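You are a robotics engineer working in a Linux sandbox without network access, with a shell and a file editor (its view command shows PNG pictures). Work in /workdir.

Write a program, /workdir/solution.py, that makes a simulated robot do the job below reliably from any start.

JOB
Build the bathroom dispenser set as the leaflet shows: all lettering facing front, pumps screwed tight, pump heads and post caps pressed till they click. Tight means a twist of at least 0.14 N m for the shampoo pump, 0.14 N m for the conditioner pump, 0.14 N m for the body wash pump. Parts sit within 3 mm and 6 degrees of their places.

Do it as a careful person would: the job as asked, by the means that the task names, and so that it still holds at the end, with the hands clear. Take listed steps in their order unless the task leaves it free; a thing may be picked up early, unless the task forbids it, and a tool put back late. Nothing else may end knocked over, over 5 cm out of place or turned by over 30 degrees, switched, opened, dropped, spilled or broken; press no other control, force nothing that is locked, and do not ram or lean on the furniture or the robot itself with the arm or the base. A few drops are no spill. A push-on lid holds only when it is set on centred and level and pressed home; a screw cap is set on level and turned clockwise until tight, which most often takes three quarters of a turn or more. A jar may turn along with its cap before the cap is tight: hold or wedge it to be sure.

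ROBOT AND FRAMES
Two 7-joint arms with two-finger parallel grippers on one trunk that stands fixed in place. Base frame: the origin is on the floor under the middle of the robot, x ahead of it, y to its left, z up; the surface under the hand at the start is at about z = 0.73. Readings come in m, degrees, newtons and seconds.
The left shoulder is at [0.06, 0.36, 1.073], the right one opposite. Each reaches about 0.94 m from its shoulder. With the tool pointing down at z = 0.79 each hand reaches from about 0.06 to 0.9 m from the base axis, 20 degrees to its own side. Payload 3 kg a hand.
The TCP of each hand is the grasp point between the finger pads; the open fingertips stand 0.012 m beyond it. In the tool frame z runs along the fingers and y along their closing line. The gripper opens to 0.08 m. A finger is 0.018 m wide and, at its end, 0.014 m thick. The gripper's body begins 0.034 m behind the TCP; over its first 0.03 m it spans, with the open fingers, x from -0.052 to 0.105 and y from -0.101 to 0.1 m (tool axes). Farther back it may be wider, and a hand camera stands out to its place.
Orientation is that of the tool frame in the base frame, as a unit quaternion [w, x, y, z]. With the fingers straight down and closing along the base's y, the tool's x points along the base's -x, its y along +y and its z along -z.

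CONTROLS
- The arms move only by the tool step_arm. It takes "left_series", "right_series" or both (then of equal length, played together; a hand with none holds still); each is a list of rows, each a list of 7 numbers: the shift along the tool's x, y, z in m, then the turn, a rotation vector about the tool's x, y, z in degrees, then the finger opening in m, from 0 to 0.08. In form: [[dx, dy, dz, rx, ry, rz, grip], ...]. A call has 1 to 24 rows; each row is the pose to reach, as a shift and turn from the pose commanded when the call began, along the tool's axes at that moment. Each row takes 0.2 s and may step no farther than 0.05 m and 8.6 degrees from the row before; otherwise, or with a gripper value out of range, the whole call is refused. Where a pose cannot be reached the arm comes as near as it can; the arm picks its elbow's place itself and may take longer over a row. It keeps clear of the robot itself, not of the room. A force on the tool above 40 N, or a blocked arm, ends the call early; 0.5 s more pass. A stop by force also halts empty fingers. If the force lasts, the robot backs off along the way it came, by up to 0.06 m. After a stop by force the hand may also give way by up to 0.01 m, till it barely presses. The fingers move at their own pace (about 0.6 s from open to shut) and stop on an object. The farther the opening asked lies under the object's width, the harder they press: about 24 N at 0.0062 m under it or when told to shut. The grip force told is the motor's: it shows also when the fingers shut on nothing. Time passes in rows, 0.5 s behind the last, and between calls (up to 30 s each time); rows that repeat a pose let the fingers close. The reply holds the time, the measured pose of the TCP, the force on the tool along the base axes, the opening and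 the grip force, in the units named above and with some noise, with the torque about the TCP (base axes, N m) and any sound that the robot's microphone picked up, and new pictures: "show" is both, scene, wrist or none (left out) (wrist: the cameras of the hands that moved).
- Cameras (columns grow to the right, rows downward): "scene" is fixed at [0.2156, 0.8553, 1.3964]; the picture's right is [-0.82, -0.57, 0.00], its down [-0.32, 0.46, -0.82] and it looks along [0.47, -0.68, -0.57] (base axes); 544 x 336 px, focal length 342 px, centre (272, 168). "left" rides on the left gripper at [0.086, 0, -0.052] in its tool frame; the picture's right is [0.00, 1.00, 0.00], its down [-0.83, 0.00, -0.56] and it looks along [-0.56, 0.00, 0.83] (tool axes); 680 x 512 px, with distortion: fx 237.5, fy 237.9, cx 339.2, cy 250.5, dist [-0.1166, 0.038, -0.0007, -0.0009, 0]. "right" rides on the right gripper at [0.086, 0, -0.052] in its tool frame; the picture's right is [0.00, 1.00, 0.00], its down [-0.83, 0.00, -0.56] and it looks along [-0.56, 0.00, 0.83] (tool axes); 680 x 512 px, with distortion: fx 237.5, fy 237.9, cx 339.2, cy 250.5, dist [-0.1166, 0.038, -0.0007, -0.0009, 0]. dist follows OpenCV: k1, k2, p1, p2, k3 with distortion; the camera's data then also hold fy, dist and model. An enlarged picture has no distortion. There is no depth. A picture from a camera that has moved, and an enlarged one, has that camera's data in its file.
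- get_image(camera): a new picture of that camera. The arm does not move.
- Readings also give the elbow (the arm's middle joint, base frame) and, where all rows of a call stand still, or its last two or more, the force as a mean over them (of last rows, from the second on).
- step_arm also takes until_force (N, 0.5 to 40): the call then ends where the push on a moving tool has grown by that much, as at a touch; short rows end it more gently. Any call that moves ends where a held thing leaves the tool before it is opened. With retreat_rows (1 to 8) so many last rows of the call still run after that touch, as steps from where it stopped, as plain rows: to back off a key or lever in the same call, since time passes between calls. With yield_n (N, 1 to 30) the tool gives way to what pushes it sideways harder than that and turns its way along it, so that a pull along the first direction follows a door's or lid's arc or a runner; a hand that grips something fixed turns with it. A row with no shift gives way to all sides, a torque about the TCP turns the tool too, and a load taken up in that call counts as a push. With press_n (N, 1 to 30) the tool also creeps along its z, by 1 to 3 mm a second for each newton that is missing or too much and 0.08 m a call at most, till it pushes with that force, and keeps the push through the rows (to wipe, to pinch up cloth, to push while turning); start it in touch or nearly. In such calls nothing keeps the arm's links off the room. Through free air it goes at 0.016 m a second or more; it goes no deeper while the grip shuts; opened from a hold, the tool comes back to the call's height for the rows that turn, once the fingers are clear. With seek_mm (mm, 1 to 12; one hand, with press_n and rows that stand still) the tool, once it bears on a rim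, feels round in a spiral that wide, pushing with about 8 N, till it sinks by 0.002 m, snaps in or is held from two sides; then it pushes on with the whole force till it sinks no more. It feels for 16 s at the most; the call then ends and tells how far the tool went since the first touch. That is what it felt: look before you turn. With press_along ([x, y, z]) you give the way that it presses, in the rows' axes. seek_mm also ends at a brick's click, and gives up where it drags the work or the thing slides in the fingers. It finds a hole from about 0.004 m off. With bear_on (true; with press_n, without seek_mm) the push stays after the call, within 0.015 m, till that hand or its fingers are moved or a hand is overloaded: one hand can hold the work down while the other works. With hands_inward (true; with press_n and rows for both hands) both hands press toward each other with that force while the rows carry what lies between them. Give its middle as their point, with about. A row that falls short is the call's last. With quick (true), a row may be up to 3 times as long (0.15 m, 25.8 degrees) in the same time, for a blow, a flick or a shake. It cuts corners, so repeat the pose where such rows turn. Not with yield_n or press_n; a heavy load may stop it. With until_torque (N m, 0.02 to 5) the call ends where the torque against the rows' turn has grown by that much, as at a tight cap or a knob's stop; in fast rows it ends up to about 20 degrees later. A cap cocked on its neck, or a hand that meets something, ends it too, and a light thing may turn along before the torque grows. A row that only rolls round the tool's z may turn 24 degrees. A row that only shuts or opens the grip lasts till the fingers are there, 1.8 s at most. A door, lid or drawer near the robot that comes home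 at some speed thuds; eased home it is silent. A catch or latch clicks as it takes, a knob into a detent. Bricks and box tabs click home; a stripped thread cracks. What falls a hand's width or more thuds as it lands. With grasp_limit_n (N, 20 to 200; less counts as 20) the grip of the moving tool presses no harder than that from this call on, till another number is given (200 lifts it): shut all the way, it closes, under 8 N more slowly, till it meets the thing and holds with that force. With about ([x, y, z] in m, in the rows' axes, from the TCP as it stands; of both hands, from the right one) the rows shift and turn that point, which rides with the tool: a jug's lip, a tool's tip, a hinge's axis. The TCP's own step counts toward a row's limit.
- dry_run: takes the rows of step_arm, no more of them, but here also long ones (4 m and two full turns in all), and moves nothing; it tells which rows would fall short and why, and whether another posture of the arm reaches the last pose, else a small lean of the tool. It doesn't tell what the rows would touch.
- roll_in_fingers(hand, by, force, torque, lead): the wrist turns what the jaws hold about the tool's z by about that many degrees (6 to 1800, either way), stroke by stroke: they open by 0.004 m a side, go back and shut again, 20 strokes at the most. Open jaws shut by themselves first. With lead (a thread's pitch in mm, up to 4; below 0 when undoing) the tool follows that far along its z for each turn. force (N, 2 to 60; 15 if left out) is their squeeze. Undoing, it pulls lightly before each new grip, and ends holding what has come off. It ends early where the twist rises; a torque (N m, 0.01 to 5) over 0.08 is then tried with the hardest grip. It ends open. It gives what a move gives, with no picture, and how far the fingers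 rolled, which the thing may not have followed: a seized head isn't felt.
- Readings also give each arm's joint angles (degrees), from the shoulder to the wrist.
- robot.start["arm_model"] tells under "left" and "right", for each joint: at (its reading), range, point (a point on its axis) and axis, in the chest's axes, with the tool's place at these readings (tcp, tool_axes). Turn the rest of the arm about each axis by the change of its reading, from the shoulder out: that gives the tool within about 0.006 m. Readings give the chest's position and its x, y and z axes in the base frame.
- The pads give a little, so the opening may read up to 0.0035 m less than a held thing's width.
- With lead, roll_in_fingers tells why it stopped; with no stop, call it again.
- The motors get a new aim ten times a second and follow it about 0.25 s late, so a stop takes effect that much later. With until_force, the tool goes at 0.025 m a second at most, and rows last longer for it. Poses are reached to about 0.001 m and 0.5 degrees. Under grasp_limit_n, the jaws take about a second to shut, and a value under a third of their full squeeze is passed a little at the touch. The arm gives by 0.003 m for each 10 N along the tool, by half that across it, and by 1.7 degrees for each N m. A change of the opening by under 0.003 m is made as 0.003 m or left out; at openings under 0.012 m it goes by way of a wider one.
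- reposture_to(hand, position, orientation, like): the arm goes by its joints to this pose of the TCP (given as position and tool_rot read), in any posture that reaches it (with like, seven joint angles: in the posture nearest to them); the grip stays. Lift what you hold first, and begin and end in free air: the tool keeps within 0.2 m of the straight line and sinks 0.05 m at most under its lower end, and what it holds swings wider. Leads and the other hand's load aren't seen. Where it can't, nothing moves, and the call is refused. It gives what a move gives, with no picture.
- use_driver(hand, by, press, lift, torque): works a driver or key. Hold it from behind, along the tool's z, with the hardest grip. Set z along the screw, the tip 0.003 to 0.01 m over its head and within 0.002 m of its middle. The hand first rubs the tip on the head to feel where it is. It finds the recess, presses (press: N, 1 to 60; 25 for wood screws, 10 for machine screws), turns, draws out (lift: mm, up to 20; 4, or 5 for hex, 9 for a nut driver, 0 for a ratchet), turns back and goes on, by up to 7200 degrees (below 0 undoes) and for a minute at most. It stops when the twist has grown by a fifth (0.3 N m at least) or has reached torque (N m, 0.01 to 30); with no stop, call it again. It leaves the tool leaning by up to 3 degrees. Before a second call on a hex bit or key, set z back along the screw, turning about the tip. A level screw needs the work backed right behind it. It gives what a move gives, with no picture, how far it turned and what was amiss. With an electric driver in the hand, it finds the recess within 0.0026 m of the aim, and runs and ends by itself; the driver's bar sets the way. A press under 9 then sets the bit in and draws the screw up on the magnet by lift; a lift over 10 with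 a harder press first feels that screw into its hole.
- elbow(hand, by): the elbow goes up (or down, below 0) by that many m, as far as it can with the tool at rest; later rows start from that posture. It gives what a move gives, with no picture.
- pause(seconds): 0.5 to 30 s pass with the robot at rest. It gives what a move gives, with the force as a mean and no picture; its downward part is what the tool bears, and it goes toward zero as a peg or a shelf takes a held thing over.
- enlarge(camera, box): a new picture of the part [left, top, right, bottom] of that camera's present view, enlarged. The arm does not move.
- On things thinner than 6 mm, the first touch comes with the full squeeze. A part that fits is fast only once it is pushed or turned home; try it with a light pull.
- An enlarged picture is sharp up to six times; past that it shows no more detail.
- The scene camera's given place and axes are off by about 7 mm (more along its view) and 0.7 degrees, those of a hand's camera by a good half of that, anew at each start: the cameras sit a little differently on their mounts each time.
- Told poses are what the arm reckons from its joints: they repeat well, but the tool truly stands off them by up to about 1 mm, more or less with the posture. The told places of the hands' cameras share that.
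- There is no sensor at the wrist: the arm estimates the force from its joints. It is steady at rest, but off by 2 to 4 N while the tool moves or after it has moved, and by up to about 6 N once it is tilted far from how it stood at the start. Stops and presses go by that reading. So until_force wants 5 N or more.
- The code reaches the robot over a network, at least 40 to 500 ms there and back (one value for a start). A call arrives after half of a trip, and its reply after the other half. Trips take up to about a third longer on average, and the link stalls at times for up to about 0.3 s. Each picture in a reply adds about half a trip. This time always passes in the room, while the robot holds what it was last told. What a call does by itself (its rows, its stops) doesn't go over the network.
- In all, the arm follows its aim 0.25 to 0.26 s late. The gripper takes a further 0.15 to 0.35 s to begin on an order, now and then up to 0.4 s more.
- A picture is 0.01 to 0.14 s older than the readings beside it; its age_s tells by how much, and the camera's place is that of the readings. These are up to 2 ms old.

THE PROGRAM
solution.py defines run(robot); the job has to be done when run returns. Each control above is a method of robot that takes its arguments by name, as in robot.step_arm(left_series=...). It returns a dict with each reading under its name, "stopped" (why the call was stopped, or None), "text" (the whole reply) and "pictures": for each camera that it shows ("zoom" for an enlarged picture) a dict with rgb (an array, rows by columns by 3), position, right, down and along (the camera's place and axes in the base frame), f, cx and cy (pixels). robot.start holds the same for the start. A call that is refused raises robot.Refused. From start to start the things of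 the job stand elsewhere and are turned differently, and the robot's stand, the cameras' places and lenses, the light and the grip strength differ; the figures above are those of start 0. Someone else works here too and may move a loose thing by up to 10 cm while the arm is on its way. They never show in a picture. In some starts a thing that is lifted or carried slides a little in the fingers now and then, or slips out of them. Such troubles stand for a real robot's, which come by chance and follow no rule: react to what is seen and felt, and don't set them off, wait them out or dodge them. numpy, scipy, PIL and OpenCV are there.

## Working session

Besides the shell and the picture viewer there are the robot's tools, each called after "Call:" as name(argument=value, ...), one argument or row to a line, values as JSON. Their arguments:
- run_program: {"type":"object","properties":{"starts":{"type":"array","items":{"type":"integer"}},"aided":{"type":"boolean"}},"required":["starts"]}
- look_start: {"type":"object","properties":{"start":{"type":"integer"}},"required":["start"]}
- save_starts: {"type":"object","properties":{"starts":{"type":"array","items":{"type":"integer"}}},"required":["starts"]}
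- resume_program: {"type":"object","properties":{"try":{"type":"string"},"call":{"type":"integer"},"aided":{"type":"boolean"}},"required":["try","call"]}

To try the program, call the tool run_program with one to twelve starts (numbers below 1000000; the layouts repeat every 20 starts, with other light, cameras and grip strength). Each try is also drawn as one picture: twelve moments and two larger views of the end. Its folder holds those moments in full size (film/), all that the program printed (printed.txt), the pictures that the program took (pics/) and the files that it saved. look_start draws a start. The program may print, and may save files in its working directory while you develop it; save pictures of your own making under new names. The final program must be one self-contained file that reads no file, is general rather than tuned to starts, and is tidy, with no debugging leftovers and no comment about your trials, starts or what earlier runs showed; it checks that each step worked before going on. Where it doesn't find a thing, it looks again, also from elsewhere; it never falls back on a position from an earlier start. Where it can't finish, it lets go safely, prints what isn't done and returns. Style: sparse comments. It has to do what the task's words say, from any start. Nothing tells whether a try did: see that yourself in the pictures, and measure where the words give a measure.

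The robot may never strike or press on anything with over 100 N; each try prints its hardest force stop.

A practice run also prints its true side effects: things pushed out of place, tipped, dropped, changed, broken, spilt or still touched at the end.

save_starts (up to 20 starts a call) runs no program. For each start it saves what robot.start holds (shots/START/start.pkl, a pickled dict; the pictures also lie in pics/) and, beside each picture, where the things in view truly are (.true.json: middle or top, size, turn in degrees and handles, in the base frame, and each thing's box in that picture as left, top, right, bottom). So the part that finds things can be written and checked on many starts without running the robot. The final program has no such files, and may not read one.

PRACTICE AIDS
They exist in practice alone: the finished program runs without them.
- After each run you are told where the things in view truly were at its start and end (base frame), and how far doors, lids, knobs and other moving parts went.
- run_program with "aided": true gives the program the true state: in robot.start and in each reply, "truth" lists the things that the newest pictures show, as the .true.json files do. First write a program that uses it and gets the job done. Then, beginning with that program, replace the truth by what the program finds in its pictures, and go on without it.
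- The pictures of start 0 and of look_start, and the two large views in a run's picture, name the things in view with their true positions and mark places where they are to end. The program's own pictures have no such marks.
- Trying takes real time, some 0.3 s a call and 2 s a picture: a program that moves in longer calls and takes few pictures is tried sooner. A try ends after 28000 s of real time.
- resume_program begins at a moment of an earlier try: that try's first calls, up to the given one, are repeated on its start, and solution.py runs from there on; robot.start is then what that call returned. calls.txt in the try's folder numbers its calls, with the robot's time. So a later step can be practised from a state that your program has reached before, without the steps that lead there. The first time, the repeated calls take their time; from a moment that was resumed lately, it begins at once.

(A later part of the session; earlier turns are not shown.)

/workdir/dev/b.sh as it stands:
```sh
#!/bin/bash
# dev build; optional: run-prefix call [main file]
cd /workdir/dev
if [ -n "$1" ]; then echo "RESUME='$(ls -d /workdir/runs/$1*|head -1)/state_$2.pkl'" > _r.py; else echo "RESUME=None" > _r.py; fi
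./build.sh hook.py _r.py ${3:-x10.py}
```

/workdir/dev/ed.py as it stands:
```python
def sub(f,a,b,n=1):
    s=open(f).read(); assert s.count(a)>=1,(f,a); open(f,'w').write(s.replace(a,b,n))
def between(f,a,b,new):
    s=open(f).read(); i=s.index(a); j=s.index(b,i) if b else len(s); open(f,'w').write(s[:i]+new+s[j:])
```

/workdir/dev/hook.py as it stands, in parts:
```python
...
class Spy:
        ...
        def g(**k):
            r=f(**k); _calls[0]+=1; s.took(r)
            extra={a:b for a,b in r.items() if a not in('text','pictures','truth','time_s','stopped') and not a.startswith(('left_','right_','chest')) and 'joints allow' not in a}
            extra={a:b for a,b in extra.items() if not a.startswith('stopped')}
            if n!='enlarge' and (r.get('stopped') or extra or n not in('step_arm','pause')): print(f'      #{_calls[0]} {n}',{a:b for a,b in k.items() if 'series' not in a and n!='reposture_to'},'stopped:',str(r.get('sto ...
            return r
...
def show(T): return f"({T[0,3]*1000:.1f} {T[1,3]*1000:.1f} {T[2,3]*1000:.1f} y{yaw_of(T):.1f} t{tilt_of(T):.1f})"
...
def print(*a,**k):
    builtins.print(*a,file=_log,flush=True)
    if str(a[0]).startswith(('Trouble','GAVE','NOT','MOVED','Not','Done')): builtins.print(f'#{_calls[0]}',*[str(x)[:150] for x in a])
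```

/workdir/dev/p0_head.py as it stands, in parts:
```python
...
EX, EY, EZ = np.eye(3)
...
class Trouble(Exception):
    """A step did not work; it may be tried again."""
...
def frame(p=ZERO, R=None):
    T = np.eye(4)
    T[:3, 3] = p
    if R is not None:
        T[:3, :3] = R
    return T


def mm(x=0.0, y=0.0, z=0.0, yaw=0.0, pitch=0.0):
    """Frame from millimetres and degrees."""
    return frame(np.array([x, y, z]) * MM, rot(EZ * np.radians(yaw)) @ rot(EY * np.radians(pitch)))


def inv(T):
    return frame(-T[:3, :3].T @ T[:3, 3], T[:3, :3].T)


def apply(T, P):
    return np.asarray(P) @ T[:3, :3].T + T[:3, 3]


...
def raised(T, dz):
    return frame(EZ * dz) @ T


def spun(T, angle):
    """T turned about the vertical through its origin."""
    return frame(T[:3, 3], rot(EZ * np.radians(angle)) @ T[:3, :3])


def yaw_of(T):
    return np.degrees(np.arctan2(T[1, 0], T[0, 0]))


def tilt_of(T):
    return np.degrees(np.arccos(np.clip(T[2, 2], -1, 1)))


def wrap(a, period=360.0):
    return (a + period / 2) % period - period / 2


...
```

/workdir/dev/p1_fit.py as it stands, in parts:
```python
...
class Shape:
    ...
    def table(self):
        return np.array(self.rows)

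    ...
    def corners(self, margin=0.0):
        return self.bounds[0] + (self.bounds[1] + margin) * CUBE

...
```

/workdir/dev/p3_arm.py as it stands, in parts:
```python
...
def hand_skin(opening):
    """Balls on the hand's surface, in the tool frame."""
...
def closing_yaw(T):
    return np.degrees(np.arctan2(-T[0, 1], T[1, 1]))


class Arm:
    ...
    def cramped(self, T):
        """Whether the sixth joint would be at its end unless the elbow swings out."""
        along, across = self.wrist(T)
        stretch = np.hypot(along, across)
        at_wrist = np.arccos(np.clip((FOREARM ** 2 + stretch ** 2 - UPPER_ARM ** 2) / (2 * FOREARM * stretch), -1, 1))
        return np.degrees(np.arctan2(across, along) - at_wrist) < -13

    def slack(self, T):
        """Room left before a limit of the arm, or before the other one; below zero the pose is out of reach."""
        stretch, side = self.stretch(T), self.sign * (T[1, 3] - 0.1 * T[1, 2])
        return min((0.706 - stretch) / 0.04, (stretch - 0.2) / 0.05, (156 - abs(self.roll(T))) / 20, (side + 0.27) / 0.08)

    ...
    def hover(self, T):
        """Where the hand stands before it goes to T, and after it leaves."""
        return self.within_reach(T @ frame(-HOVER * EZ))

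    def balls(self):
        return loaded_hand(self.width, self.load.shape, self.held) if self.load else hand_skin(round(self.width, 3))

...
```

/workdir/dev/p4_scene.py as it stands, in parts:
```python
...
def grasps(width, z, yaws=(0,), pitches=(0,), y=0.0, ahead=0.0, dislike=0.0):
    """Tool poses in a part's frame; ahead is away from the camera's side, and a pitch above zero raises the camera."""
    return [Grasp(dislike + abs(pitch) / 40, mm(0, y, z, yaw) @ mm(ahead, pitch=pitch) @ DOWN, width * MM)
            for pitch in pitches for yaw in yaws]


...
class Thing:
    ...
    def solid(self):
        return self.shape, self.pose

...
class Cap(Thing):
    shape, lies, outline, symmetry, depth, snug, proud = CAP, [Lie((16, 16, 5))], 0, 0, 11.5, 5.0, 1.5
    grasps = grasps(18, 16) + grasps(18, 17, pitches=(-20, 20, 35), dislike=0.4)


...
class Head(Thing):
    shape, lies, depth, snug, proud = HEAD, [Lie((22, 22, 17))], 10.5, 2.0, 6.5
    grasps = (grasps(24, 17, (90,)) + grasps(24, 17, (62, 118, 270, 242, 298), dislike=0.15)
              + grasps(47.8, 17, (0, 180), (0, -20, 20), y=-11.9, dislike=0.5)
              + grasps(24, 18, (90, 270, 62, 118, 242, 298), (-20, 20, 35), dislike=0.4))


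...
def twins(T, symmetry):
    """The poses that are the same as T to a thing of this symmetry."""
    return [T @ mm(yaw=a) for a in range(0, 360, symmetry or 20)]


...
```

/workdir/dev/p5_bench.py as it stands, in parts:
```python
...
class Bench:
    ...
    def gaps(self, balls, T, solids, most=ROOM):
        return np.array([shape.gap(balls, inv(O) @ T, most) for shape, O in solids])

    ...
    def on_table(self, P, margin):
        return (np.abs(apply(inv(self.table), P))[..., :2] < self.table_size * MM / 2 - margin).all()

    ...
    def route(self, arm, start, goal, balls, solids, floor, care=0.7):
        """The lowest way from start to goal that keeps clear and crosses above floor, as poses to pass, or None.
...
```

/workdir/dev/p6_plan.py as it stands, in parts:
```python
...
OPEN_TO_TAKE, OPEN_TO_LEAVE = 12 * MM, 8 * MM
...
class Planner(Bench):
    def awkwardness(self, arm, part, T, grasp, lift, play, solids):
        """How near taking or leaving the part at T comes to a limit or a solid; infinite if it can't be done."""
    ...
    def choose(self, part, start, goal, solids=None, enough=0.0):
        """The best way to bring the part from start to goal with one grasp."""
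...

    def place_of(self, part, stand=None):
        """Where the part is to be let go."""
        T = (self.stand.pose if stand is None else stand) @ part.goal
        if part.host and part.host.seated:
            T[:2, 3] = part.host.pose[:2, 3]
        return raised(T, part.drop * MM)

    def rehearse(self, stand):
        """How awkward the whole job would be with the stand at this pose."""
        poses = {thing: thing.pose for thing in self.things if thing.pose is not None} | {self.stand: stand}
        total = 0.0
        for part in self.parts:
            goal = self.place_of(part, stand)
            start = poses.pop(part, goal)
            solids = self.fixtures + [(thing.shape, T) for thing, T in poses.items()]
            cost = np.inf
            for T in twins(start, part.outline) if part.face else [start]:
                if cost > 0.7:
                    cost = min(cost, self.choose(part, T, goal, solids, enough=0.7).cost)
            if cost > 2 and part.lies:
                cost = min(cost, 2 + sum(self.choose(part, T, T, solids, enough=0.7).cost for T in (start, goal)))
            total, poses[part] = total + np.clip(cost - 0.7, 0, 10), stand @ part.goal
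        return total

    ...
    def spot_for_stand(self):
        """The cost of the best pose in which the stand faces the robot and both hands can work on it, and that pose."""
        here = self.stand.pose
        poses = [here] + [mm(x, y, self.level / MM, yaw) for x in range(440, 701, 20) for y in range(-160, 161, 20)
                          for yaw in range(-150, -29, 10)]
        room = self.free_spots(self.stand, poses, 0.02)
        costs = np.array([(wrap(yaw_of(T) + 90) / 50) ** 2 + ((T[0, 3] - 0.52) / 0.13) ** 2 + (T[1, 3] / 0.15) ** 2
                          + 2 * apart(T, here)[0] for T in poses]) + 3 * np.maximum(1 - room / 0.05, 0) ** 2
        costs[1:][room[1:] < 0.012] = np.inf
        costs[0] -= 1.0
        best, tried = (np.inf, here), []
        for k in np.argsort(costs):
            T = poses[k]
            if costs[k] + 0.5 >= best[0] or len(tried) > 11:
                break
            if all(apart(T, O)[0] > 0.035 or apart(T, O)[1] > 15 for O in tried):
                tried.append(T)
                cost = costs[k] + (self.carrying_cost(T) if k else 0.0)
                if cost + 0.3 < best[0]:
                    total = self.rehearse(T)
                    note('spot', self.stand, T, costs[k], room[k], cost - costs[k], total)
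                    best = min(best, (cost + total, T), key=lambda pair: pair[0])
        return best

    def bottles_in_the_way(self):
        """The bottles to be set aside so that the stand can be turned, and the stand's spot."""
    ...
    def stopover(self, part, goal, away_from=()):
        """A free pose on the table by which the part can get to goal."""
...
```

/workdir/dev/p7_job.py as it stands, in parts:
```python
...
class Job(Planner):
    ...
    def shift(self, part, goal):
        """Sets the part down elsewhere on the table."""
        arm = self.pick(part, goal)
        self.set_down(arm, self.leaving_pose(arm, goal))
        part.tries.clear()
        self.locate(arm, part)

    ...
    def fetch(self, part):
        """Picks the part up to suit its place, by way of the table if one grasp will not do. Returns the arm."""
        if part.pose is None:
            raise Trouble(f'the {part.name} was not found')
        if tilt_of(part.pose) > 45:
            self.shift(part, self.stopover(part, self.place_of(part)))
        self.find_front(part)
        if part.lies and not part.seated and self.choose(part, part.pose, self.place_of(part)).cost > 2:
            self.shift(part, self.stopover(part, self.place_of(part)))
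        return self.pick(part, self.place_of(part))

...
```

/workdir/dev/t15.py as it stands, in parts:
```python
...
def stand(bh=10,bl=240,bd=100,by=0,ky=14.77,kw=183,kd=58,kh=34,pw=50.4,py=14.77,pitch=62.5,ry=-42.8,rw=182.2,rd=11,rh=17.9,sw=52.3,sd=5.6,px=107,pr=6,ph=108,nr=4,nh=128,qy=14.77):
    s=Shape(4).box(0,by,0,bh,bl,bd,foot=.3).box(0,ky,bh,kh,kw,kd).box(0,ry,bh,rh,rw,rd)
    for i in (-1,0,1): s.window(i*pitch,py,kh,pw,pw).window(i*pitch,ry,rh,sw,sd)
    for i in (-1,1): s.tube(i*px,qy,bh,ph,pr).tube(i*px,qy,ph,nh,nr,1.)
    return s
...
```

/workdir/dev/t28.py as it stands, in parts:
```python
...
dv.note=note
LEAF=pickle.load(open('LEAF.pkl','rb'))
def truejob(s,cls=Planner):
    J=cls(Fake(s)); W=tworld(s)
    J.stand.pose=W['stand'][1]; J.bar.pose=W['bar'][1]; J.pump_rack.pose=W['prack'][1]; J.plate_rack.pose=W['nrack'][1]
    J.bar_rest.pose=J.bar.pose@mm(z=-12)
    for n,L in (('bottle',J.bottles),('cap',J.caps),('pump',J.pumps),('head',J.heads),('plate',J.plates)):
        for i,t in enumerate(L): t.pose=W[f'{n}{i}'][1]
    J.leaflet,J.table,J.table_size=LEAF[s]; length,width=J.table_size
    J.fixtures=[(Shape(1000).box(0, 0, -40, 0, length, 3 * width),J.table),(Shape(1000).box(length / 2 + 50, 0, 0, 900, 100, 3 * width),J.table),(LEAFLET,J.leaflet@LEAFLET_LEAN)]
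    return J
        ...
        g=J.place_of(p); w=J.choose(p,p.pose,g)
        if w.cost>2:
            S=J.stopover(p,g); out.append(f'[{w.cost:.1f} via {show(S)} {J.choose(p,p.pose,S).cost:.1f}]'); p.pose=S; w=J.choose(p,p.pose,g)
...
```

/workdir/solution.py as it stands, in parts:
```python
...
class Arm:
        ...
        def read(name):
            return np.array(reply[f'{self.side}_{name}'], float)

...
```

```bash
cd /workdir/dev && cat > t56.py <<'E'
from t28 import *
J=truejob(6); J.stand.pose=T=mm(480,60,730,-90)
for p in J.parts[:5]: p.pose=T@p.goal; p.seated=True
for t in J.things: print(t.name,show(t.pose))
p=J.caps[1]; things=[t for t in J.things if t is not p]; solids=[t.solid() for t in things]
for gr in p.grasps:
  for P in twins(p.pose,0):
    tool=P@gr.pose; g=np.min([J.gaps(hand_skin(.03),Q,solids,.005) for Q in (tool,J.arms[0].hover(tool))],0)
    print(round(closing_yaw(tool)),[(things[i].name[-9:],round(g[i]*1000,1)) for i in np.nonzero(g<.001)[0]],round(J.arms[0].slack(tool),1),end=' | ')
  print()
E
python3 t56.py | cut -c1-1500; grep -h "spot\|pick" /workdir/runs/027_start6/log.txt | head -20 | cut -c1-150
```

```text
pump rack (630.00 -154.00 730.00 yaw -88.00 tilt 0.00)
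stand (480.00 60.00 730.00 yaw -90.00 tilt 0.00)
shampoo bottle (496.00 122.00 742.00 yaw -90.00 tilt 0.00)
conditioner bottle (496.00 60.00 742.00 yaw -90.00 tilt 0.00)
body wash bottle (496.00 -2.00 742.00 yaw -90.00 tilt 0.00)
plate rack (450.00 376.00 730.00 yaw -97.00 tilt 0.00)
lock bar (496.00 60.00 838.70 yaw -90.00 tilt 0.00)
shampoo pump head (466.82 -302.92 730.00 yaw -80.00 tilt 0.00)
conditioner pump head (473.75 -167.93 730.00 yaw 174.00 tilt 0.00)
body wash pump head (501.93 -238.25 730.00 yaw -96.00 tilt 0.00)
left post cap (496.00 166.00 846.30 yaw -90.00 tilt 0.00)
right post cap (567.00 -150.00 730.00 yaw -68.00 tilt 0.00)
shampoo pump (628.00 -96.00 830.00 yaw -88.00 tilt 0.00)
conditioner pump (630.00 -154.00 830.00 yaw -88.00 tilt 0.00)
body wash pump (632.00 -212.00 830.00 yaw -88.00 tilt 0.00)
shampoo name plate (450.00 376.00 734.00 yaw -97.00 tilt 0.00)
conditioner name plate (440.00 294.00 734.00 yaw -97.00 tilt 0.00)
body wash name plate (460.00 457.00 734.00 yaw -97.00 tilt 0.00)
rest (607.00 330.00 730.00 yaw -109.00 tilt 0.00)
-68 [('pump rack', np.float64(-5.4)), ('lock bar', np.float64(-3.7)), ('mpoo pump', np.float64(-9.9)), ('oner pump', np.float64(-9.9))] 1.0 | -48 [('pump rack', np.float64(-5.4)), ('lock bar', np.float64(-0.2)), ('mpoo pump', np.float64(-9.2)), ('oner pump', np.float64(-2.9))] 2.0 | -28 [('pump rack', np.float64(-7.7)), ('mpoo pump', np.float64(-9.9)), ('oner pump', np.float64(-3.7))] 3.0 | -8 [('pump rack', np.float64(-4.3)), ('oner pump', np.float64(-3.7))] 4.0 | 12 [('pump rack', np.float64(-4.3)), ('lock bar', np.float64(-2.1)), ('oner pump', np.float64(-3.7))] 5.0 | 32 [('pump rack', np.float64(-5.4)), ('lock bar', np.float64(0.3)), ('oner pump', np.float64(-1.5)), ('wash pump', np.float64(-9.9))] 5.2 | 52 [('pump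 rack', np.float64(-5.4)), ('oner pump', np.float64(-4.7)), ('wash pump', np.float64(-9.2))] 5.2 | 72 [('pump rack', np.float64(-5.4)), ('oner pump', np.float64(-9.9)), ('wash pump', np.float64(-4.7))] 5.2 | 92 [('pump rack', np.float64(-5.4)), ('oner pump', np.float64(-9.2))] 5.2 | 112 [('pump rack', np.float64(-6.1)), ('mpoo pump', np.float64(-9.9)), ('oner pump', np.float64(-9.9))] 5.2 | 132 [('pump rack', np.float64(-5.4)), ('mpoo pump', np.float64(-9.2)), ('oner pump', np.float64(-2.9)), ('wash pump', np.float64(-8.7))] 4.6 | 152 [('pump rack', np.float64(-7.7)), ('mpoo pump', np.float64(-9.9)), ('oner pump', np.float64(-1.5)), ('wash pump', np.float64(-8.7))] 3.6 | 172 [('pump rack', np.float64(-4.4)), ('oner pump', np.float64(-8.7))] 2.6 | -168 [('pump ra
-68 [('pump rack', np.float64(-5.8)), ('sh bottle', np.float64(-4.8)), ('lock bar', np.float64(-1.6)), ('mpoo pump', np.float64(-9.8))] 0.7 | -48 [('pump rack', np.float64(-7.7)), ('stand', np.float64(-6.9)), ('lock bar', np.float64(-1.6)), ('mpoo pump', np.float64(-7.3))] 1.7 | -28 [('pump rack', np.float64(-7.8))] 2.7 | -8 [('lock bar', np.float64(-6.3)), ('pump head', np.float64(-0.2))] 3.8 | 12 [('lock bar', np.float64(-5.6)), ('pump head', np.float64(-5.4))] 4.6 | 32 [('pump rack', np.float64(-5.0))] 4.6 | 52 [('pump rack', np.float64(-7.3)), ('pump head', np.float64(-7.6)), ('wash pump', np.float64(-9.5))] 4.7 | 72 [('pump rack', np.float64(-5.8)), ('wash pump', np.float64(-10.1))] 4.9 | 92 [('pump rack', np.float64(-5.8)), ('oner pump', np.float64(-9.5)), ('wash pump', np.float64(-9.5))] 5.2 | 112 [('pump rack', np.float64(-9.4)), ('oner pump', np.float64(-9.8)), ('wash pump', np.float64(-6.9))] 5.2 | 132 [('pump rack', np.float64(-11.3)), ('mpoo pump', np.float64(-7.4)), ('oner pump', np.float64(-15.0)),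 ('wash pump', np.float64(-10.5))] 4.3 | 152 [('pump rack', np.float64(-11.3)), ('mpoo pump', np.float64(-9.8)), ('oner pump', np.float64(-11.5)), ('wash pump', np.float64(-9.8))] 3.3 | 172 [('pump rack', np.float64(-11.3)), ('mpoo pump', np.float64(-10.9)), ('oner pump', np.float64(-10.3)), ('wash pump', np.float64(-6.8))] 2.4 | -168 [('pump rack', np.float64(-11.3)), ('mpoo pump', np.float64(-8.8)), ('oner pump', np.float64(-10.4)), ('wash pump', np.float64(-10.9))] 
-68 [('pump rack', np.float64(-9.4)), ('oner pump', np.float64(-9.8)), ('wash pump', np.float64(-6.9))] 1.4 | -48 [('pump rack', np.float64(-11.3)), ('mpoo pump', np.float64(-7.4)), ('oner pump', np.float64(-15.0)), ('wash pump', np.float64(-10.5))] 2.3 | -28 [('pump rack', np.float64(-11.3)), ('mpoo pump', np.float64(-9.8)), ('oner pump', np.float64(-11.5)), ('wash pump', np.float64(-9.8))] 3.3 | -8 [('pump rack', np.float64(-11.3)), ('mpoo pump', np.float64(-10.9)), ('oner pump', np.float64(-10.3)), ('wash pump', np.float64(-6.8))] 4.2 | 12 [('pump rack', np.float64(-11.3)), ('mpoo pump', np.float64(-8.8)), ('oner pump', np.float64(-10.4)), ('wash pump', np.float64(-10.9))] 4.0 | 32 [('pump rack', np.float64(-11.3)), ('mpoo pump', np.float64(-12.5)), ('oner pump', np.float64(-15.0)), ('wash pump', np.float64(-9.6))] 4.0 | 52 [('pump rack', np.float64(-11.3)), ('lock bar', np.float64(-5.4)), ('mpoo pump', np.float64(-12.5)), ('oner pump', np.float64(-12.8)), ('wash pump', np.float64(-1.5))] 4.2 | 72 [('pump rack', np.float64(-9.4)), ('stand', np.float64(-1.1)), ('lock bar', np.float64(-7.7)), ('mpoo pump', np.float64(-8.8)), ('oner pump', np.float64(-9.6))] 4.6 | 92 [('pump rack', np.float64(-5.8)), ('mpoo pump', np.float64(-10.9)), ('oner pump', np.float64(-4.3))] 4.8 | 112 [('pump rack', np.float64(-5.8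)), ('mpoo pump', np.float64(-9.8))] 4.9 | 132 [('pump rack', np.float64(-7.7)), ('mpoo pump', np.float64(-7.3)), ('wash pump', np.float64(-6.2))] 4.9 | 152 [('pump rack', n
-68 [('pump rack', np.float64(-10.1)), ('oner pump', np.float64(-7.8)), ('wash pump', np.float64(-12.7))] 1.6 | -48 [('pump rack', np.float64(-10.1)), ('mpoo pump', np.float64(-1.0)), ('oner pump', np.float64(-12.9)), ('wash pump', np.float64(-10.3))] 2.5 | -28 [('pump rack', np.float64(-10.1)), ('mpoo pump', np.float64(-7.8)), ('oner pump', np.float64(-7.1)), ('wash pump', np.float64(-10.3))] 3.4 | -8 [('pump rack', np.float64(-9.0)), ('mpoo pump', np.float64(-11.7)), ('oner pump', np.float64(-5.7)), ('wash pump', np.float64(-11.3))] 2.9 | 12 [('pump rack', np.float64(-9.0)), ('mpoo pump', np.float64(-12.7)), ('oner pump', np.float64(-5.7)), ('wash pump', np.float64(-11.7))] 2.6 | 32 [('pump rack', np.float64(-10.1)), ('mpoo pump', np.float64(-8.7)), ('oner pump', np.float64(-12.9)), ('wash pump', np.float64(-5.7))] 2.6 | 52 [('pump rack', np.float64(-12.0)), ('lock bar', np.float64(-5.2)), ('mpoo pump', np.float64(-8.6)), ('oner pump', np.float64(-9.7))] 2.9 | 72 [('pump rack', np.float64(-10.1)), ('stand', np.float64(-10.2)), ('sh bottle', np.float64(-1.4)), ('lock bar', np.float64(-8.9)), ('mpoo pump', np.float64(-12.7)), ('oner pump', np.float64(-4.5))] 3.5 | 92 [('pump rack', np.float64(-9.0)), ('stand', np.float64(-1.6)), ('lock bar', np.float64(-6.0)), ('mpoo pump', np.float64(-11.7))] 4.3 | 112 [('pump rack', np.float64(-7.9)), ('stand', np.float64(-4.1)), ('lock bar', np.float64(-9.1)), ('mpoo pump', np.float64(-7.8))] 4.6 | 132 [('pump rack', np.float64(-7.8)), ('s
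  #36 v16 t86 c37 spot stand (500.0 60.0 730.5 y-100.0 t0.0) 0.580 0.038 28.094 10.326 
  #36 v16 t86 c41 spot stand (500.0 60.0 730.5 y-80.0 t0.0) 1.122 0.026 28.094 10.000 
  #36 v16 t86 c50 spot stand (540.0 20.0 730.5 y-130.0 t0.0) 2.053 0.017 33.937 20.000 
  #36 v16 t86 c54 spot stand (560.0 80.0 730.5 y-40.0 t0.0) 2.421 0.022 1.594 20.000 
  #36 v16 t86 c58 spot stand (589.4 20.5 730.5 y6.0 t0.0) 3.503 0.029 0.000 40.000 
  #36 v16 t86 c67 spot stand (520.0 60.0 730.5 y-100.0 t0.0) 0.505 0.039 28.094 10.000 
  #36 v16 t86 c70 spot stand (480.0 60.0 730.5 y-90.0 t0.0) 0.807 0.034 1.094 10.326 
  #36 v16 t86 c75 spot stand (520.0 80.0 730.5 y-70.0 t0.0) 1.321 0.026 1.094 10.000 
  #36 v16 t86 c77 spot stand (540.0 100.0 730.5 y-50.0 t0.0) 1.551 0.035 1.094 20.000 
  #36 v16 t86 c80 spot stand (560.0 60.0 730.5 y-150.0 t0.0) 1.793 0.055 1.094 10.000 
  #36 v16 t86 c82 spot stand (480.0 100.0 730.5 y-90.0 t0.0) 1.989 0.019 1.094 10.000 
  #36 v16 t86 c89 pick body wash bottle (639.9 148.3 730.5 y139.1 t0.0) left 0.080 (0.0 0.0 92.5 y-0.0 t180.0) 24 
  #54 v19 t163 c93 pick stand (589.4 20.5 730.5 y6.0 t0.0) right 1.094 (-24.0 16.3 32.0 y-0.0 t180.0) 103 
  #84 v27 t239 c119 spot stand (520.0 60.0 730.5 y-100.0 t0.0) 0.505 0.039 28.094 10.000 
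  #84 v27 t239 c123 spot stand (480.0 60.0 730.5 y-90.0 t0.0) 0.820 0.033 1.094 10.371 
  #84 v27 t239 c128 spot stand (520.0 80.0 730.5 y-70.0 t0.0) 1.321 0.026 1.094 1.142 
  #84 v27 t239 c132 spot stand (540.0 100.0 730.5 y-50.0 t0.0) 1.551 0.035 1.094 11.142 
  #84 v27 t239 c136 spot stand (480.0 100.0 730.5 y-90.0 t0.0) 1.989 0.019 1.094 1.142 
  #84 v27 t239 c139 spot stand (560.0 100.0 730.5 y-30.0 t0.0) 2.148 0.051 1.108 11.142 
  #84 v27 t239 c142 pick stand (589.5 20.6 730.6 y6.0 t0.0) right 1.094 (-24.0 16.3 32.0 y-0.0 t180.0) 103 
```

```bash
cd /workdir/dev && python3 - <<'E'
from ed import *
f='p4_scene.py'
sub(f,"grasps = grasps(18, 16) + grasps(18, 17, pitches=(-20, 20, 35), dislike=0.4)","grasps = grasps(18, 16) + grasps(18, 17, (0, 10), (-10, 10, -20, 20, -30, 35), dislike=0.3)")
sub(f,"(-20, 20, 35), dislike=0.4))","(-10, 10, -20, 20, -30, 35), dislike=0.3))")
from dv import *
LEAF=pickle.load(open('LEAF.pkl','rb'))
for f in sorted(glob.glob('/workdir/runs/0*/state_*.pkl')):
    s=int(f.split('start')[1].split('/')[0])%20
    if s not in LEAF:
        t=pickle.load(open(f,'rb'))['top']
        if t['leaflet'] is not None: LEAF[s]=(t['leaflet'],t['table'],t['table_size'])
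print(sorted(LEAF)); pickle.dump(LEAF,open('LEAF.pkl','wb'))
for s in sorted(LEAF): print(s,show(LEAF[s][0]),show(LEAF[s][1]),LEAF[s][2].round())
E
sed -i 's/if w.cost>2:/if w.cost>2 and p.lies:/' t28.py; export OMP_NUM_THREADS=1 OPENBLAS_NUM_THREADS=1; (python3 t28.py 0 2 4 5 6 7 8 > /tmp/a.txt 2>&1 & python3 t28.py 9 11 12 13 19 16 1 > /tmp/b.txt 2>&1; wait); grep -v " spot" /tmp/a.txt /tmp/b.txt | cut -d: -f2-
```

```text
[0, 1, 2, 3, 4, 5, 6, 7, 8, 9, 10, 11, 12, 13, 14, 15, 16, 18, 19]
0 (886.00 159.00 730.20 yaw -88.00 tilt 0.00) (794.50 103.50 730.20 yaw 0.00 tilt 0.00) [ 603. 1065.]
1 (730.00 -111.00 730.20 yaw -86.00 tilt 0.00) (647.50 -43.50 730.20 yaw 0.00 tilt 0.00) [ 597. 1065.]
2 (799.00 6.00 730.00 yaw -91.00 tilt 0.00) (700.00 106.50 730.55 yaw 0.00 tilt 0.00) [ 606. 1065.]
3 (847.00 -96.00 730.20 yaw -92.00 tilt 0.00) (748.00 -94.50 730.20 yaw 0.00 tilt 0.00) [ 600. 1065.]
4 (670.00 -126.00 730.00 yaw -100.00 tilt 0.00) (645.40 -43.66 730.25 yaw -0.27 tilt 0.00) [ 598. 1066.]
5 (745.00 81.00 730.00 yaw -88.00 tilt 0.00) (650.50 108.00 730.62 yaw 0.00 tilt 0.00) [ 603. 1074.]
6 (790.00 69.00 730.20 yaw -91.00 tilt 0.00) (697.00 55.50 730.20 yaw 0.00 tilt 0.00) [ 594. 1065.]
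7 (844.00 87.00 730.00 yaw -89.00 tilt 0.00) (745.00 4.50 730.34 yaw 0.00 tilt 0.00) [ 606. 1071.]
8 (853.00 -36.00 730.20 yaw -91.00 tilt 0.00) (746.50 -43.50 730.20 yaw 0.00 tilt 0.00) [ 597. 1065.]
9 (697.00 -12.00 730.20 yaw -105.00 tilt 0.00) (647.50 55.50 730.20 yaw 0.00 tilt 0.00) [ 597. 1065.]
10 (853.00 -66.00 730.20 yaw -91.00 tilt 0.00) (746.50 -45.00 730.20 yaw 0.00 tilt 0.00) [ 597. 1068.]
11 (877.00 -27.00 730.00 yaw -82.00 tilt 0.00) (797.50 1.50 730.58 yaw 0.00 tilt 0.00) [ 609. 1065.]
12 (841.00 138.00 730.00 yaw -91.00 tilt 0.00) (751.00 100.50 730.48 yaw 0.00 tilt 0.00) [ 612. 1071.]
13 (796.00 6.00 730.00 yaw -91.00 tilt 0.00) (701.50 7.50 730.77 yaw 0.00 tilt 0.00) [ 603. 1077.]
14 (862.00 87.00 730.20 yaw -91.00 tilt 0.00) (794.50 55.50 730.20 yaw 0.00 tilt 0.00) [ 603. 1065.]
15 (748.00 162.00 730.20 yaw -82.00 tilt 0.00) (698.50 105.00 730.20 yaw 0.00 tilt 0.00) [ 597. 1062.]
16 (682.00 -78.00 730.20 yaw -94.00 tilt 0.00) (599.50 -94.50 730.20 yaw 0.00 tilt 0.00) [ 597. 1065.]
18 (766.00 33.00 730.20 yaw -89.00 tilt 0.00) (698.50 55.50 730.20 yaw 0.00 tilt 0.00) [ 597. 1065.]
19 (814.00 141.00 730.00 yaw -86.00 tilt 0.00) (749.15 58.74 729.80 yaw -0.35 tilt 0.00) [ 604. 1074.]
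0 (662.00 17.00 730.00 yaw -174.00 tilt 0.00)
  -> 0 (640.00 40.00 730.00 yaw -140.00 tilt 0.00) left lift 15 55.7
   l0.00 l0.00 l0.38 l0.01 r0.95 r0.55 r0.53 r0.08 r0.19 r0.24 r0.15 r0.00 l0.15 l0.00 l0.00 58.6
2 (622.00 21.00 730.00 yaw -159.00 tilt 0.00)
  -> 0 (600.00 40.00 730.00 yaw -100.00 tilt 0.00) left lift 15 2.1
   l0.00 l0.00 l0.06 l0.01 l0.00 r0.00 r0.01 r0.01 r0.01 r0.00 r0.00 l0.16 l0.15 l0.00 l1.00C 2.8
4 (503.00 -52.00 730.00 yaw 57.00 tilt 0.00)
  -> 0 (520.00 -40.00 730.00 yaw -90.00 tilt 0.00) left lift 15 2.3
   l0.00 l0.00 l0.00 l0.03 r0.00 r0.33 r0.01 r0.01 r0.01 r0.50 r0.00 r0.00 l1.00C l1.00C r0.00 3.2
5 (555.00 75.00 730.00 yaw -81.00 tilt 0.00)
  -> 0 (555.00 75.00 730.00 yaw -81.00 tilt 0.00) left lift 15 1.9
   l0.10 l0.00 l0.00 l0.01 r0.00 r0.00 r0.01 r0.01 r0.01 r0.00 r0.00 r0.00 l1.21C l1.13C r0.11 2.6
6 (589.00 21.00 730.00 yaw 6.00 tilt 0.00)
  aside body wash bottle (540.00 420.00 730.00 yaw 30.00 tilt 0.00)
  -> 0 (480.00 60.00 730.00 yaw -90.00 tilt 0.00) right lift 15 66.0
Traceback (most recent call last):
  File "/workdir/dev/t28.py", line 35, in <module>
    S=J.stopover(p,g); out.append(f'[{w.cost:.1f} via {show(S)} {J.choose(p,p.pose,S).cost:.1f}]'); p.pose=S; w=J.choose(p,p.pose,g)
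  File "/workdir/dev/p6_plan.py", line 159, in stopover
    raise Trouble(f'no way was found to bring the {part.name} to its place')
dv.Trouble: no way was found to bring the right post cap to its place
9 (496.00 65.00 730.00 yaw -116.00 tilt 0.00)
  -> 0 (496.00 65.00 730.00 yaw -116.00 tilt 0.00) left lift 15 2.8
   l0.00 l0.00 l0.00 l0.01 r0.00 r0.00 r0.01 r0.01 r0.01 r1.97 r0.00 l0.60 l1.74C l1.83C r0.63 3.9
11 (693.00 20.00 730.00 yaw -57.00 tilt 0.00)
  -> 0 (620.00 20.00 730.00 yaw -60.00 tilt 0.00) right lift 15 9.8
   l0.39 l0.00 l0.00 l0.01 r0.00 r1.00 r0.01 r0.01 r0.01 r0.00 r0.81 r0.20 l0.00 l0.00 l0.00 11.6
12 (585.00 122.00 730.00 yaw -127.00 tilt 0.00)
  -> 0 (585.00 122.00 730.00 yaw -127.00 tilt 0.00) left lift 15 2.4
   l0.00 l0.00 l0.01 l0.01 l0.00 r0.04 r0.93 r0.01 r0.01 r0.57 l0.19 r0.00 l1.00C l1.00C l1.00C 3.6
13 (630.00 -87.00 730.00 yaw -3.00 tilt 0.00)
  -> 0 (540.00 -40.00 730.00 yaw -50.00 tilt 0.00) right lift 15 21.9
   l0.10 l0.00 l0.00 l0.01 r0.57 r0.06 r0.01 r0.01 r0.01 r0.00 r0.00 r0.00 l1.01C l1.00C r0.08 23.2
19 (607.00 30.00 730.00 yaw -83.00 tilt 0.00)
  -> 0 (607.00 30.00 730.00 yaw -83.00 tilt 0.00) right lift 15 2.0
   l0.10 l0.10 l0.00 l0.01 r0.00 r0.00 r0.01 r0.01 r0.01 r0.15 r0.00 r0.00 l0.15 l0.00 l0.15 2.8
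16 (522.00 -154.00 730.00 yaw -17.00 tilt 0.00)
  aside body wash bottle (480.00 330.00 730.00 yaw 0.00 tilt 0.00)
  -> 0 (460.00 -100.00 730.00 yaw -70.00 tilt 0.00) left lift 15 12.1
   l0.00 l0.00 l0.00 l0.01 r0.00 r0.00 r0.01 r0.01 r0.01 r0.00 r0.00 r0.00 l0.00 l2.34C l0.00 12.7
1 (510.00 -96.00 730.00 yaw 6.00 tilt 0.00)
  -> 0 (520.00 -60.00 730.00 yaw -60.00 tilt 0.00) right lift 15 2.3
   l0.00 l0.00 l0.10 l0.01 r0.00 r0.55 r0.01 r0.01 r0.01 r0.77 r0.00 r0.00 r0.06 l1.15C l0.00 3.2
```

```bash
cd /workdir/dev && cat > t57.py <<'E'
from t28 import *
def groups(J): return dict(stand=J.stand,prack=J.pump_rack,nrack=J.plate_rack,bar=J.bar,**{f'b{i}':b for i,b in enumerate(J.bottles)},**{f'h{i}':b for i,b in enumerate(J.heads)},**{f'c{i}':b for i,b in enumerate(J.caps)})
def gap2(a,b):
    P=apply(inv(b.pose)@a.pose,a.shape.table[:,:3]); m,h=b.shape.bounds
    return (np.linalg.norm(np.maximum(np.abs(P-m)-h,0)[:,:2],axis=1)-a.shape.table[:,12]).min()
if __name__=='__main__':
  D=collections.defaultdict(list); G=collections.defaultdict(list)
  for s in LEAF:
    J=truejob(s); g=groups(J)
    for k,t in g.items():
        T=inv(J.table)@t.pose; D[k.rstrip('012')].append((T[0,3]*1000,T[1,3]*1000,wrap(yaw_of(T)+90)))
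    for (k,a),(l,b) in itertools.combinations(g.items(),2):
        G[k.rstrip('012'),l.rstrip('012')].append(min(gap2(a,b),gap2(b,a))*1000)
    T=inv(J.table)@J.leaflet; D['leaf'].append((T[0,3]*1000,T[1,3]*1000,wrap(yaw_of(T)+90)))
  for k,v in D.items(): print(k,*[np.percentile(np.array(v)[:,i],[0,25,50,75,100]).round() for i in range(3)])
  for k,v in G.items(): print(k,np.sort(v)[:6].round())
E
python3 t57.py
```

```text
stand [-166. -135. -104.  -78.  -52.] [-110.  -70.  -34.   -7.   21.] [-173.  -82.    7.   92.  147.]
prack [-72. -27. -17.  -9.   8.] [-328. -302. -283. -277. -210.] [-35. -18.  -7.   7.  32.]
nrack [-257. -246. -233. -213. -194.] [176. 254. 286. 306. 344.] [-11.  -7.  -1.   4.  17.]
bar [-168. -136. -115.  -95.  -57.] [164. 228. 274. 302. 334.] [-19.  -6.   3.  16.  29.]
b [-237.  -68.   -0.   31.  149.] [-76. 144. 291. 399. 480.] [-175. -115.    4.  112.  165.]
h [-264. -223. -195. -152.  -74.] [-438. -355. -285. -208. -156.] [-96. -24.  -3.  20. 168.]
c [-261. -182. -147. -117.  -74.] [-360. -286. -233. -195. -149.] [-180.  -24.    2.   32.  172.]
leaf [ 25.  68.  90.  97. 106.] [-100.  -28.   -1.   34.   83.] [-15.  -1.  -1.   2.   8.]
('stand', 'prack') [24. 31. 38. 39. 48. 56.]
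('stand', 'nrack') [68. 68. 73. 88. 88. 98.]
('stand', 'bar') [22. 47. 53. 56. 63. 70.]
('stand', 'b') [29. 31. 33. 39. 45. 46.]
('stand', 'h') [31. 37. 39. 39. 40. 41.]
('stand', 'c') [32. 38. 41. 44. 50. 51.]
('prack', 'nrack') [307. 330. 340. 344. 350. 361.]
('prack', 'bar') [239. 250. 252. 270. 277. 282.]
('prack', 'b') [125. 175. 186. 211. 227. 235.]
('prack', 'h') [25. 25. 31. 37. 39. 39.]
('prack', 'c') [18. 20. 20. 20. 30. 33.]
('nrack', 'bar') [25. 31. 32. 35. 35. 37.]
('nrack', 'b') [37. 37. 45. 56. 67. 93.]
('nrack', 'h') [264. 265. 275. 286. 302. 322.]
('nrack', 'c') [277. 285. 288. 299. 318. 322.]
('bar', 'b') [19. 22. 22. 22. 24. 29.]
('bar', 'h') [260. 280. 283. 299. 302. 303.]
('bar', 'c') [263. 267. 270. 274. 309. 312.]
('b', 'b') [27. 27. 29. 44. 47. 55.]
('b', 'h') [ 80. 170. 218. 227. 230. 236.]
('b', 'c') [132. 143. 201. 204. 216. 219.]
('h', 'h') [25. 31. 32. 33. 35. 36.]
('h', 'c') [20. 22. 22. 24. 25. 25.]
('c', 'c') [28. 32. 34. 36. 48. 52.]
```

```bash
cd /workdir/dev && python3 - <<'E'
from ed import *
f='p6_plan.py'
sub(f,"""            if cost > 2 and part.lies:
                cost = min(""","""            if cost > 2 and part.lies:
                solids = self.fixtures + [(thing.shape, T) for thing, T in poses.items() if thing not in self.small_parts(part)]
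                cost = min(""")
sub(f,"    def place_of(self",'''    def small_parts(self, but):
        return [t for t in self.caps + self.heads if t is not but and t.pose is not None and not t.seated]

    def in_the_way(self, part):
        """The small parts to be set aside so that the hand gets at this one."""
        cost, small = self.choose(part, part.pose, part.pose, enough=2).cost, self.small_parts(part)
        way = self.choose(part, part.pose, part.pose, self.solids(part, *small), enough=0.5)
        if way.cost + 2.5 >= cost:
            return []
        alone, *beside = [self.awkwardness(way.arm, part, way.start, way.grasp, part.draw, OPEN_TO_TAKE, solids)
                          for solids in [[]] + [[t.solid()] for t in small]]
        return [t for t, awkward in zip(small, beside) if awkward > alone + 0.3]

    def place_of(self''')
sub(f,"len(tried) > 11:","len(tried) > (11 if best[0] < 10 else 24):")
f='p7_job.py'
sub(f,"""        if tilt_of(part.pose) > 45:""","""        for other in self.in_the_way(part):
            self.shift(other, self.stopover(other, self.place_of(other), [part.pose]))
        if tilt_of(part.pose) > 45:""")
between('t28.py',"if __name__",None,'''def trial(J,s):
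    t0=time.time()
    print(s,show(J.stand.pose))
    aside,T=J.bottles_in_the_way(); c=0
    for b in aside:
        b.pose=J.stopover(b,T@b.goal,(T,J.stand.pose)); print('  aside',b.name,show(b.pose))
    w=J.choose(J.stand,J.stand.pose,T)
    lift=None
    if w.arm:
        arm=w.arm; arm.load,arm.held,arm.width=J.stand,inv(w.grasp.pose),.0576
        a,b=raised(w.start@w.grasp.pose,.015),raised(w.goal@w.grasp.pose,.015)
        v=J.route(arm,a,b,arm.balls(),J.solids(),0.0); arm.load=None; lift=v and round((v[1][2,3]-a[2,3])*1000+15)
    print('  ->',round(w.cost,1),show(T),w.arm and w.arm.side,'lift',lift,round(time.time()-t0,1))
    J.stand.pose=T; out=[]
    for p in J.parts:
      g=J.place_of(p)
      try:
        for o in J.in_the_way(p):
            S=J.stopover(o,J.place_of(o),[p.pose]); out.append(f'<{o.name} aside {J.choose(o,o.pose,S).cost:.1f}>'); o.pose=S
        w=J.choose(p,p.pose,g)
        if w.cost>2 and p.lies:
            S=J.stopover(p,g); out.append(f'[{w.cost:.1f} via {J.choose(p,p.pose,S).cost:.1f}]'); p.pose=S; w=J.choose(p,p.pose,g)
        if not w.arm: raise Trouble('no way')
        out.append(f'{w.arm.side[0]}{w.cost:.2f}'+'C'*int(w.arm.cramped(w.start@w.grasp.pose)))
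      except Trouble as t: out.append(f'FAIL({p.name})')
      p.pose=T@p.goal; p.seated=True
    print('  ',*out,round(time.time()-t0,1),flush=True)
if __name__=='__main__':
  for s in map(int,sys.argv[1:]) if sys.argv[1:] else LEAF: trial(truejob(s),s)
''')
E
cat > t58.py <<'E'
# random layouts
from t57 import *
import dv
dv.note=lambda *a:None
POOL=collections.defaultdict(list)
for s in LEAF:
    J=truejob(s)
    for k,t in groups(J).items(): POOL[k.rstrip('012')].append(inv(J.table)@t.pose)
def randomjob(seed):
    rng=np.random.default_rng(seed)
    while True:
        J=truejob(int(rng.choice(list(LEAF)))); g=groups(J); done=[]
        foot=apply(J.leaflet,np.arange(-.21,.211,.01)[:,None]*EX)
        for k,t in g.items():
            kind=k.rstrip('012'); old=t.pose
            for _ in range(200):
                T=J.table@POOL[kind][rng.integers(len(POOL[kind]))]; T=frame(np.r_[rng.normal(0,.015,2),0])@spun(T,rng.uniform(-180,180) if kind in('stand','b') else rng.normal(0,8))
                T[2,3]=old[2,3]; t.pose=T
                C=apply(T,t.shape.corners()); L=apply(inv(J.leaflet),C)
                if J.on_table(C,.015) and C[:,0].min()>.36 and not ((np.abs(L[:,0])<.23)&(L[:,1]>-.02)).any() and all(min(gap2(t,o),gap2(o,t))>(.028 if kind=='b' else .02) for o in done): break
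            else: break
            done.append(t)
            for p in {'prack':J.pumps,'nrack':J.plates,'bar':[J.bar_rest]}.get(kind,[]): p.pose=T@inv(old)@p.pose
        else: return J
if __name__=='__main__':
    for s in range(int(sys.argv[1]),int(sys.argv[2])):
        try: trial(randomjob(s),s)
        except Trouble as t: print('FAIL',t)
E
export OMP_NUM_THREADS=1 OPENBLAS_NUM_THREADS=1; python3 t28.py 6 | grep -v " spot"; nohup python3 t58.py 0 60 > /tmp/r0.txt 2>&1 &
cd /workdir/dev; ./b.sh
```

```text
6 (589.00 21.00 730.00 yaw 6.00 tilt 0.00)
  aside body wash bottle (540.00 420.00 730.00 yaw 30.00 tilt 0.00)
  -> 1.1 (520.00 80.00 730.00 yaw -70.00 tilt 0.00) right lift 15 61.8
   l0.10 l0.00 l0.00 l0.01 r0.00 <conditioner pump head aside 0.1> r0.95 r0.01 r0.01 r0.01 r0.00 r0.00 r0.00 l1.00C l1.00C l1.00C 70.2
2010 ../solution.py
```

```bash
cd /workdir/dev && python3 -m pyflakes ../solution.py | head; python3 - <<'E'
import ast,builtins,sys
src=open('/workdir/solution.py').read(); t=ast.parse(src)
names={n.id for n in ast.walk(t) if isinstance(n,ast.Name) and isinstance(n.ctx,ast.Store)}|{n.name for n in ast.walk(t) if isinstance(n,(ast.FunctionDef,ast.ClassDef))}|{a.arg for n in ast.walk(t) if isinstance(n,ast.arguments) for a in n.args+n.kwonlyargs+[x for x in (n.vararg,n.kwarg) if x]}|{(a.asname or a.name) for n in ast.walk(t) if isinstance(n,(ast.Import,ast.ImportFrom)) for a in n.names}|set(dir(builtins))|{n.name for n in ast.walk(t) if isinstance(n,ast.ExceptHandler)}
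print('undefined',{n.id for n in ast.walk(t) if isinstance(n,ast.Name)}-names)
attrs={n.attr for n in ast.walk(t) if isinstance(n,ast.Attribute) and isinstance(n.ctx,ast.Store)}|names
print('attrs',{n.attr for n in ast.walk(t) if isinstance(n,ast.Attribute) and isinstance(n.value,ast.Name) and n.value.id in('self','arm','part','thing','t','other')}-attrs)
used={n.id for n in ast.walk(t) if isinstance(n,ast.Name) and isinstance(n.ctx,ast.Load)}|{n.attr for n in ast.walk(t) if isinstance(n,ast.Attribute)}
print('unused',{n.name for n in ast.walk(t) if isinstance(n,ast.FunctionDef)}-used)
E
cat /tmp/r0.txt | tail -12
```

```text
undefined set()
attrs set()
unused {'__getattr__', 'run'}
0 (513.07 -75.95 730.00 yaw 88.35 tilt 0.00)
  -> 1.2 (520.00 -20.00 730.00 yaw -110.00 tilt 0.00) left lift 15 6.4
   l0.00 l0.00 l0.10 l0.01 r0.00 r0.00 r0.01 r0.01 r0.01 r0.00 r0.00 r0.00 r0.26 l2.14C l0.00 8.4
python3.13: No module named pyflakes
```

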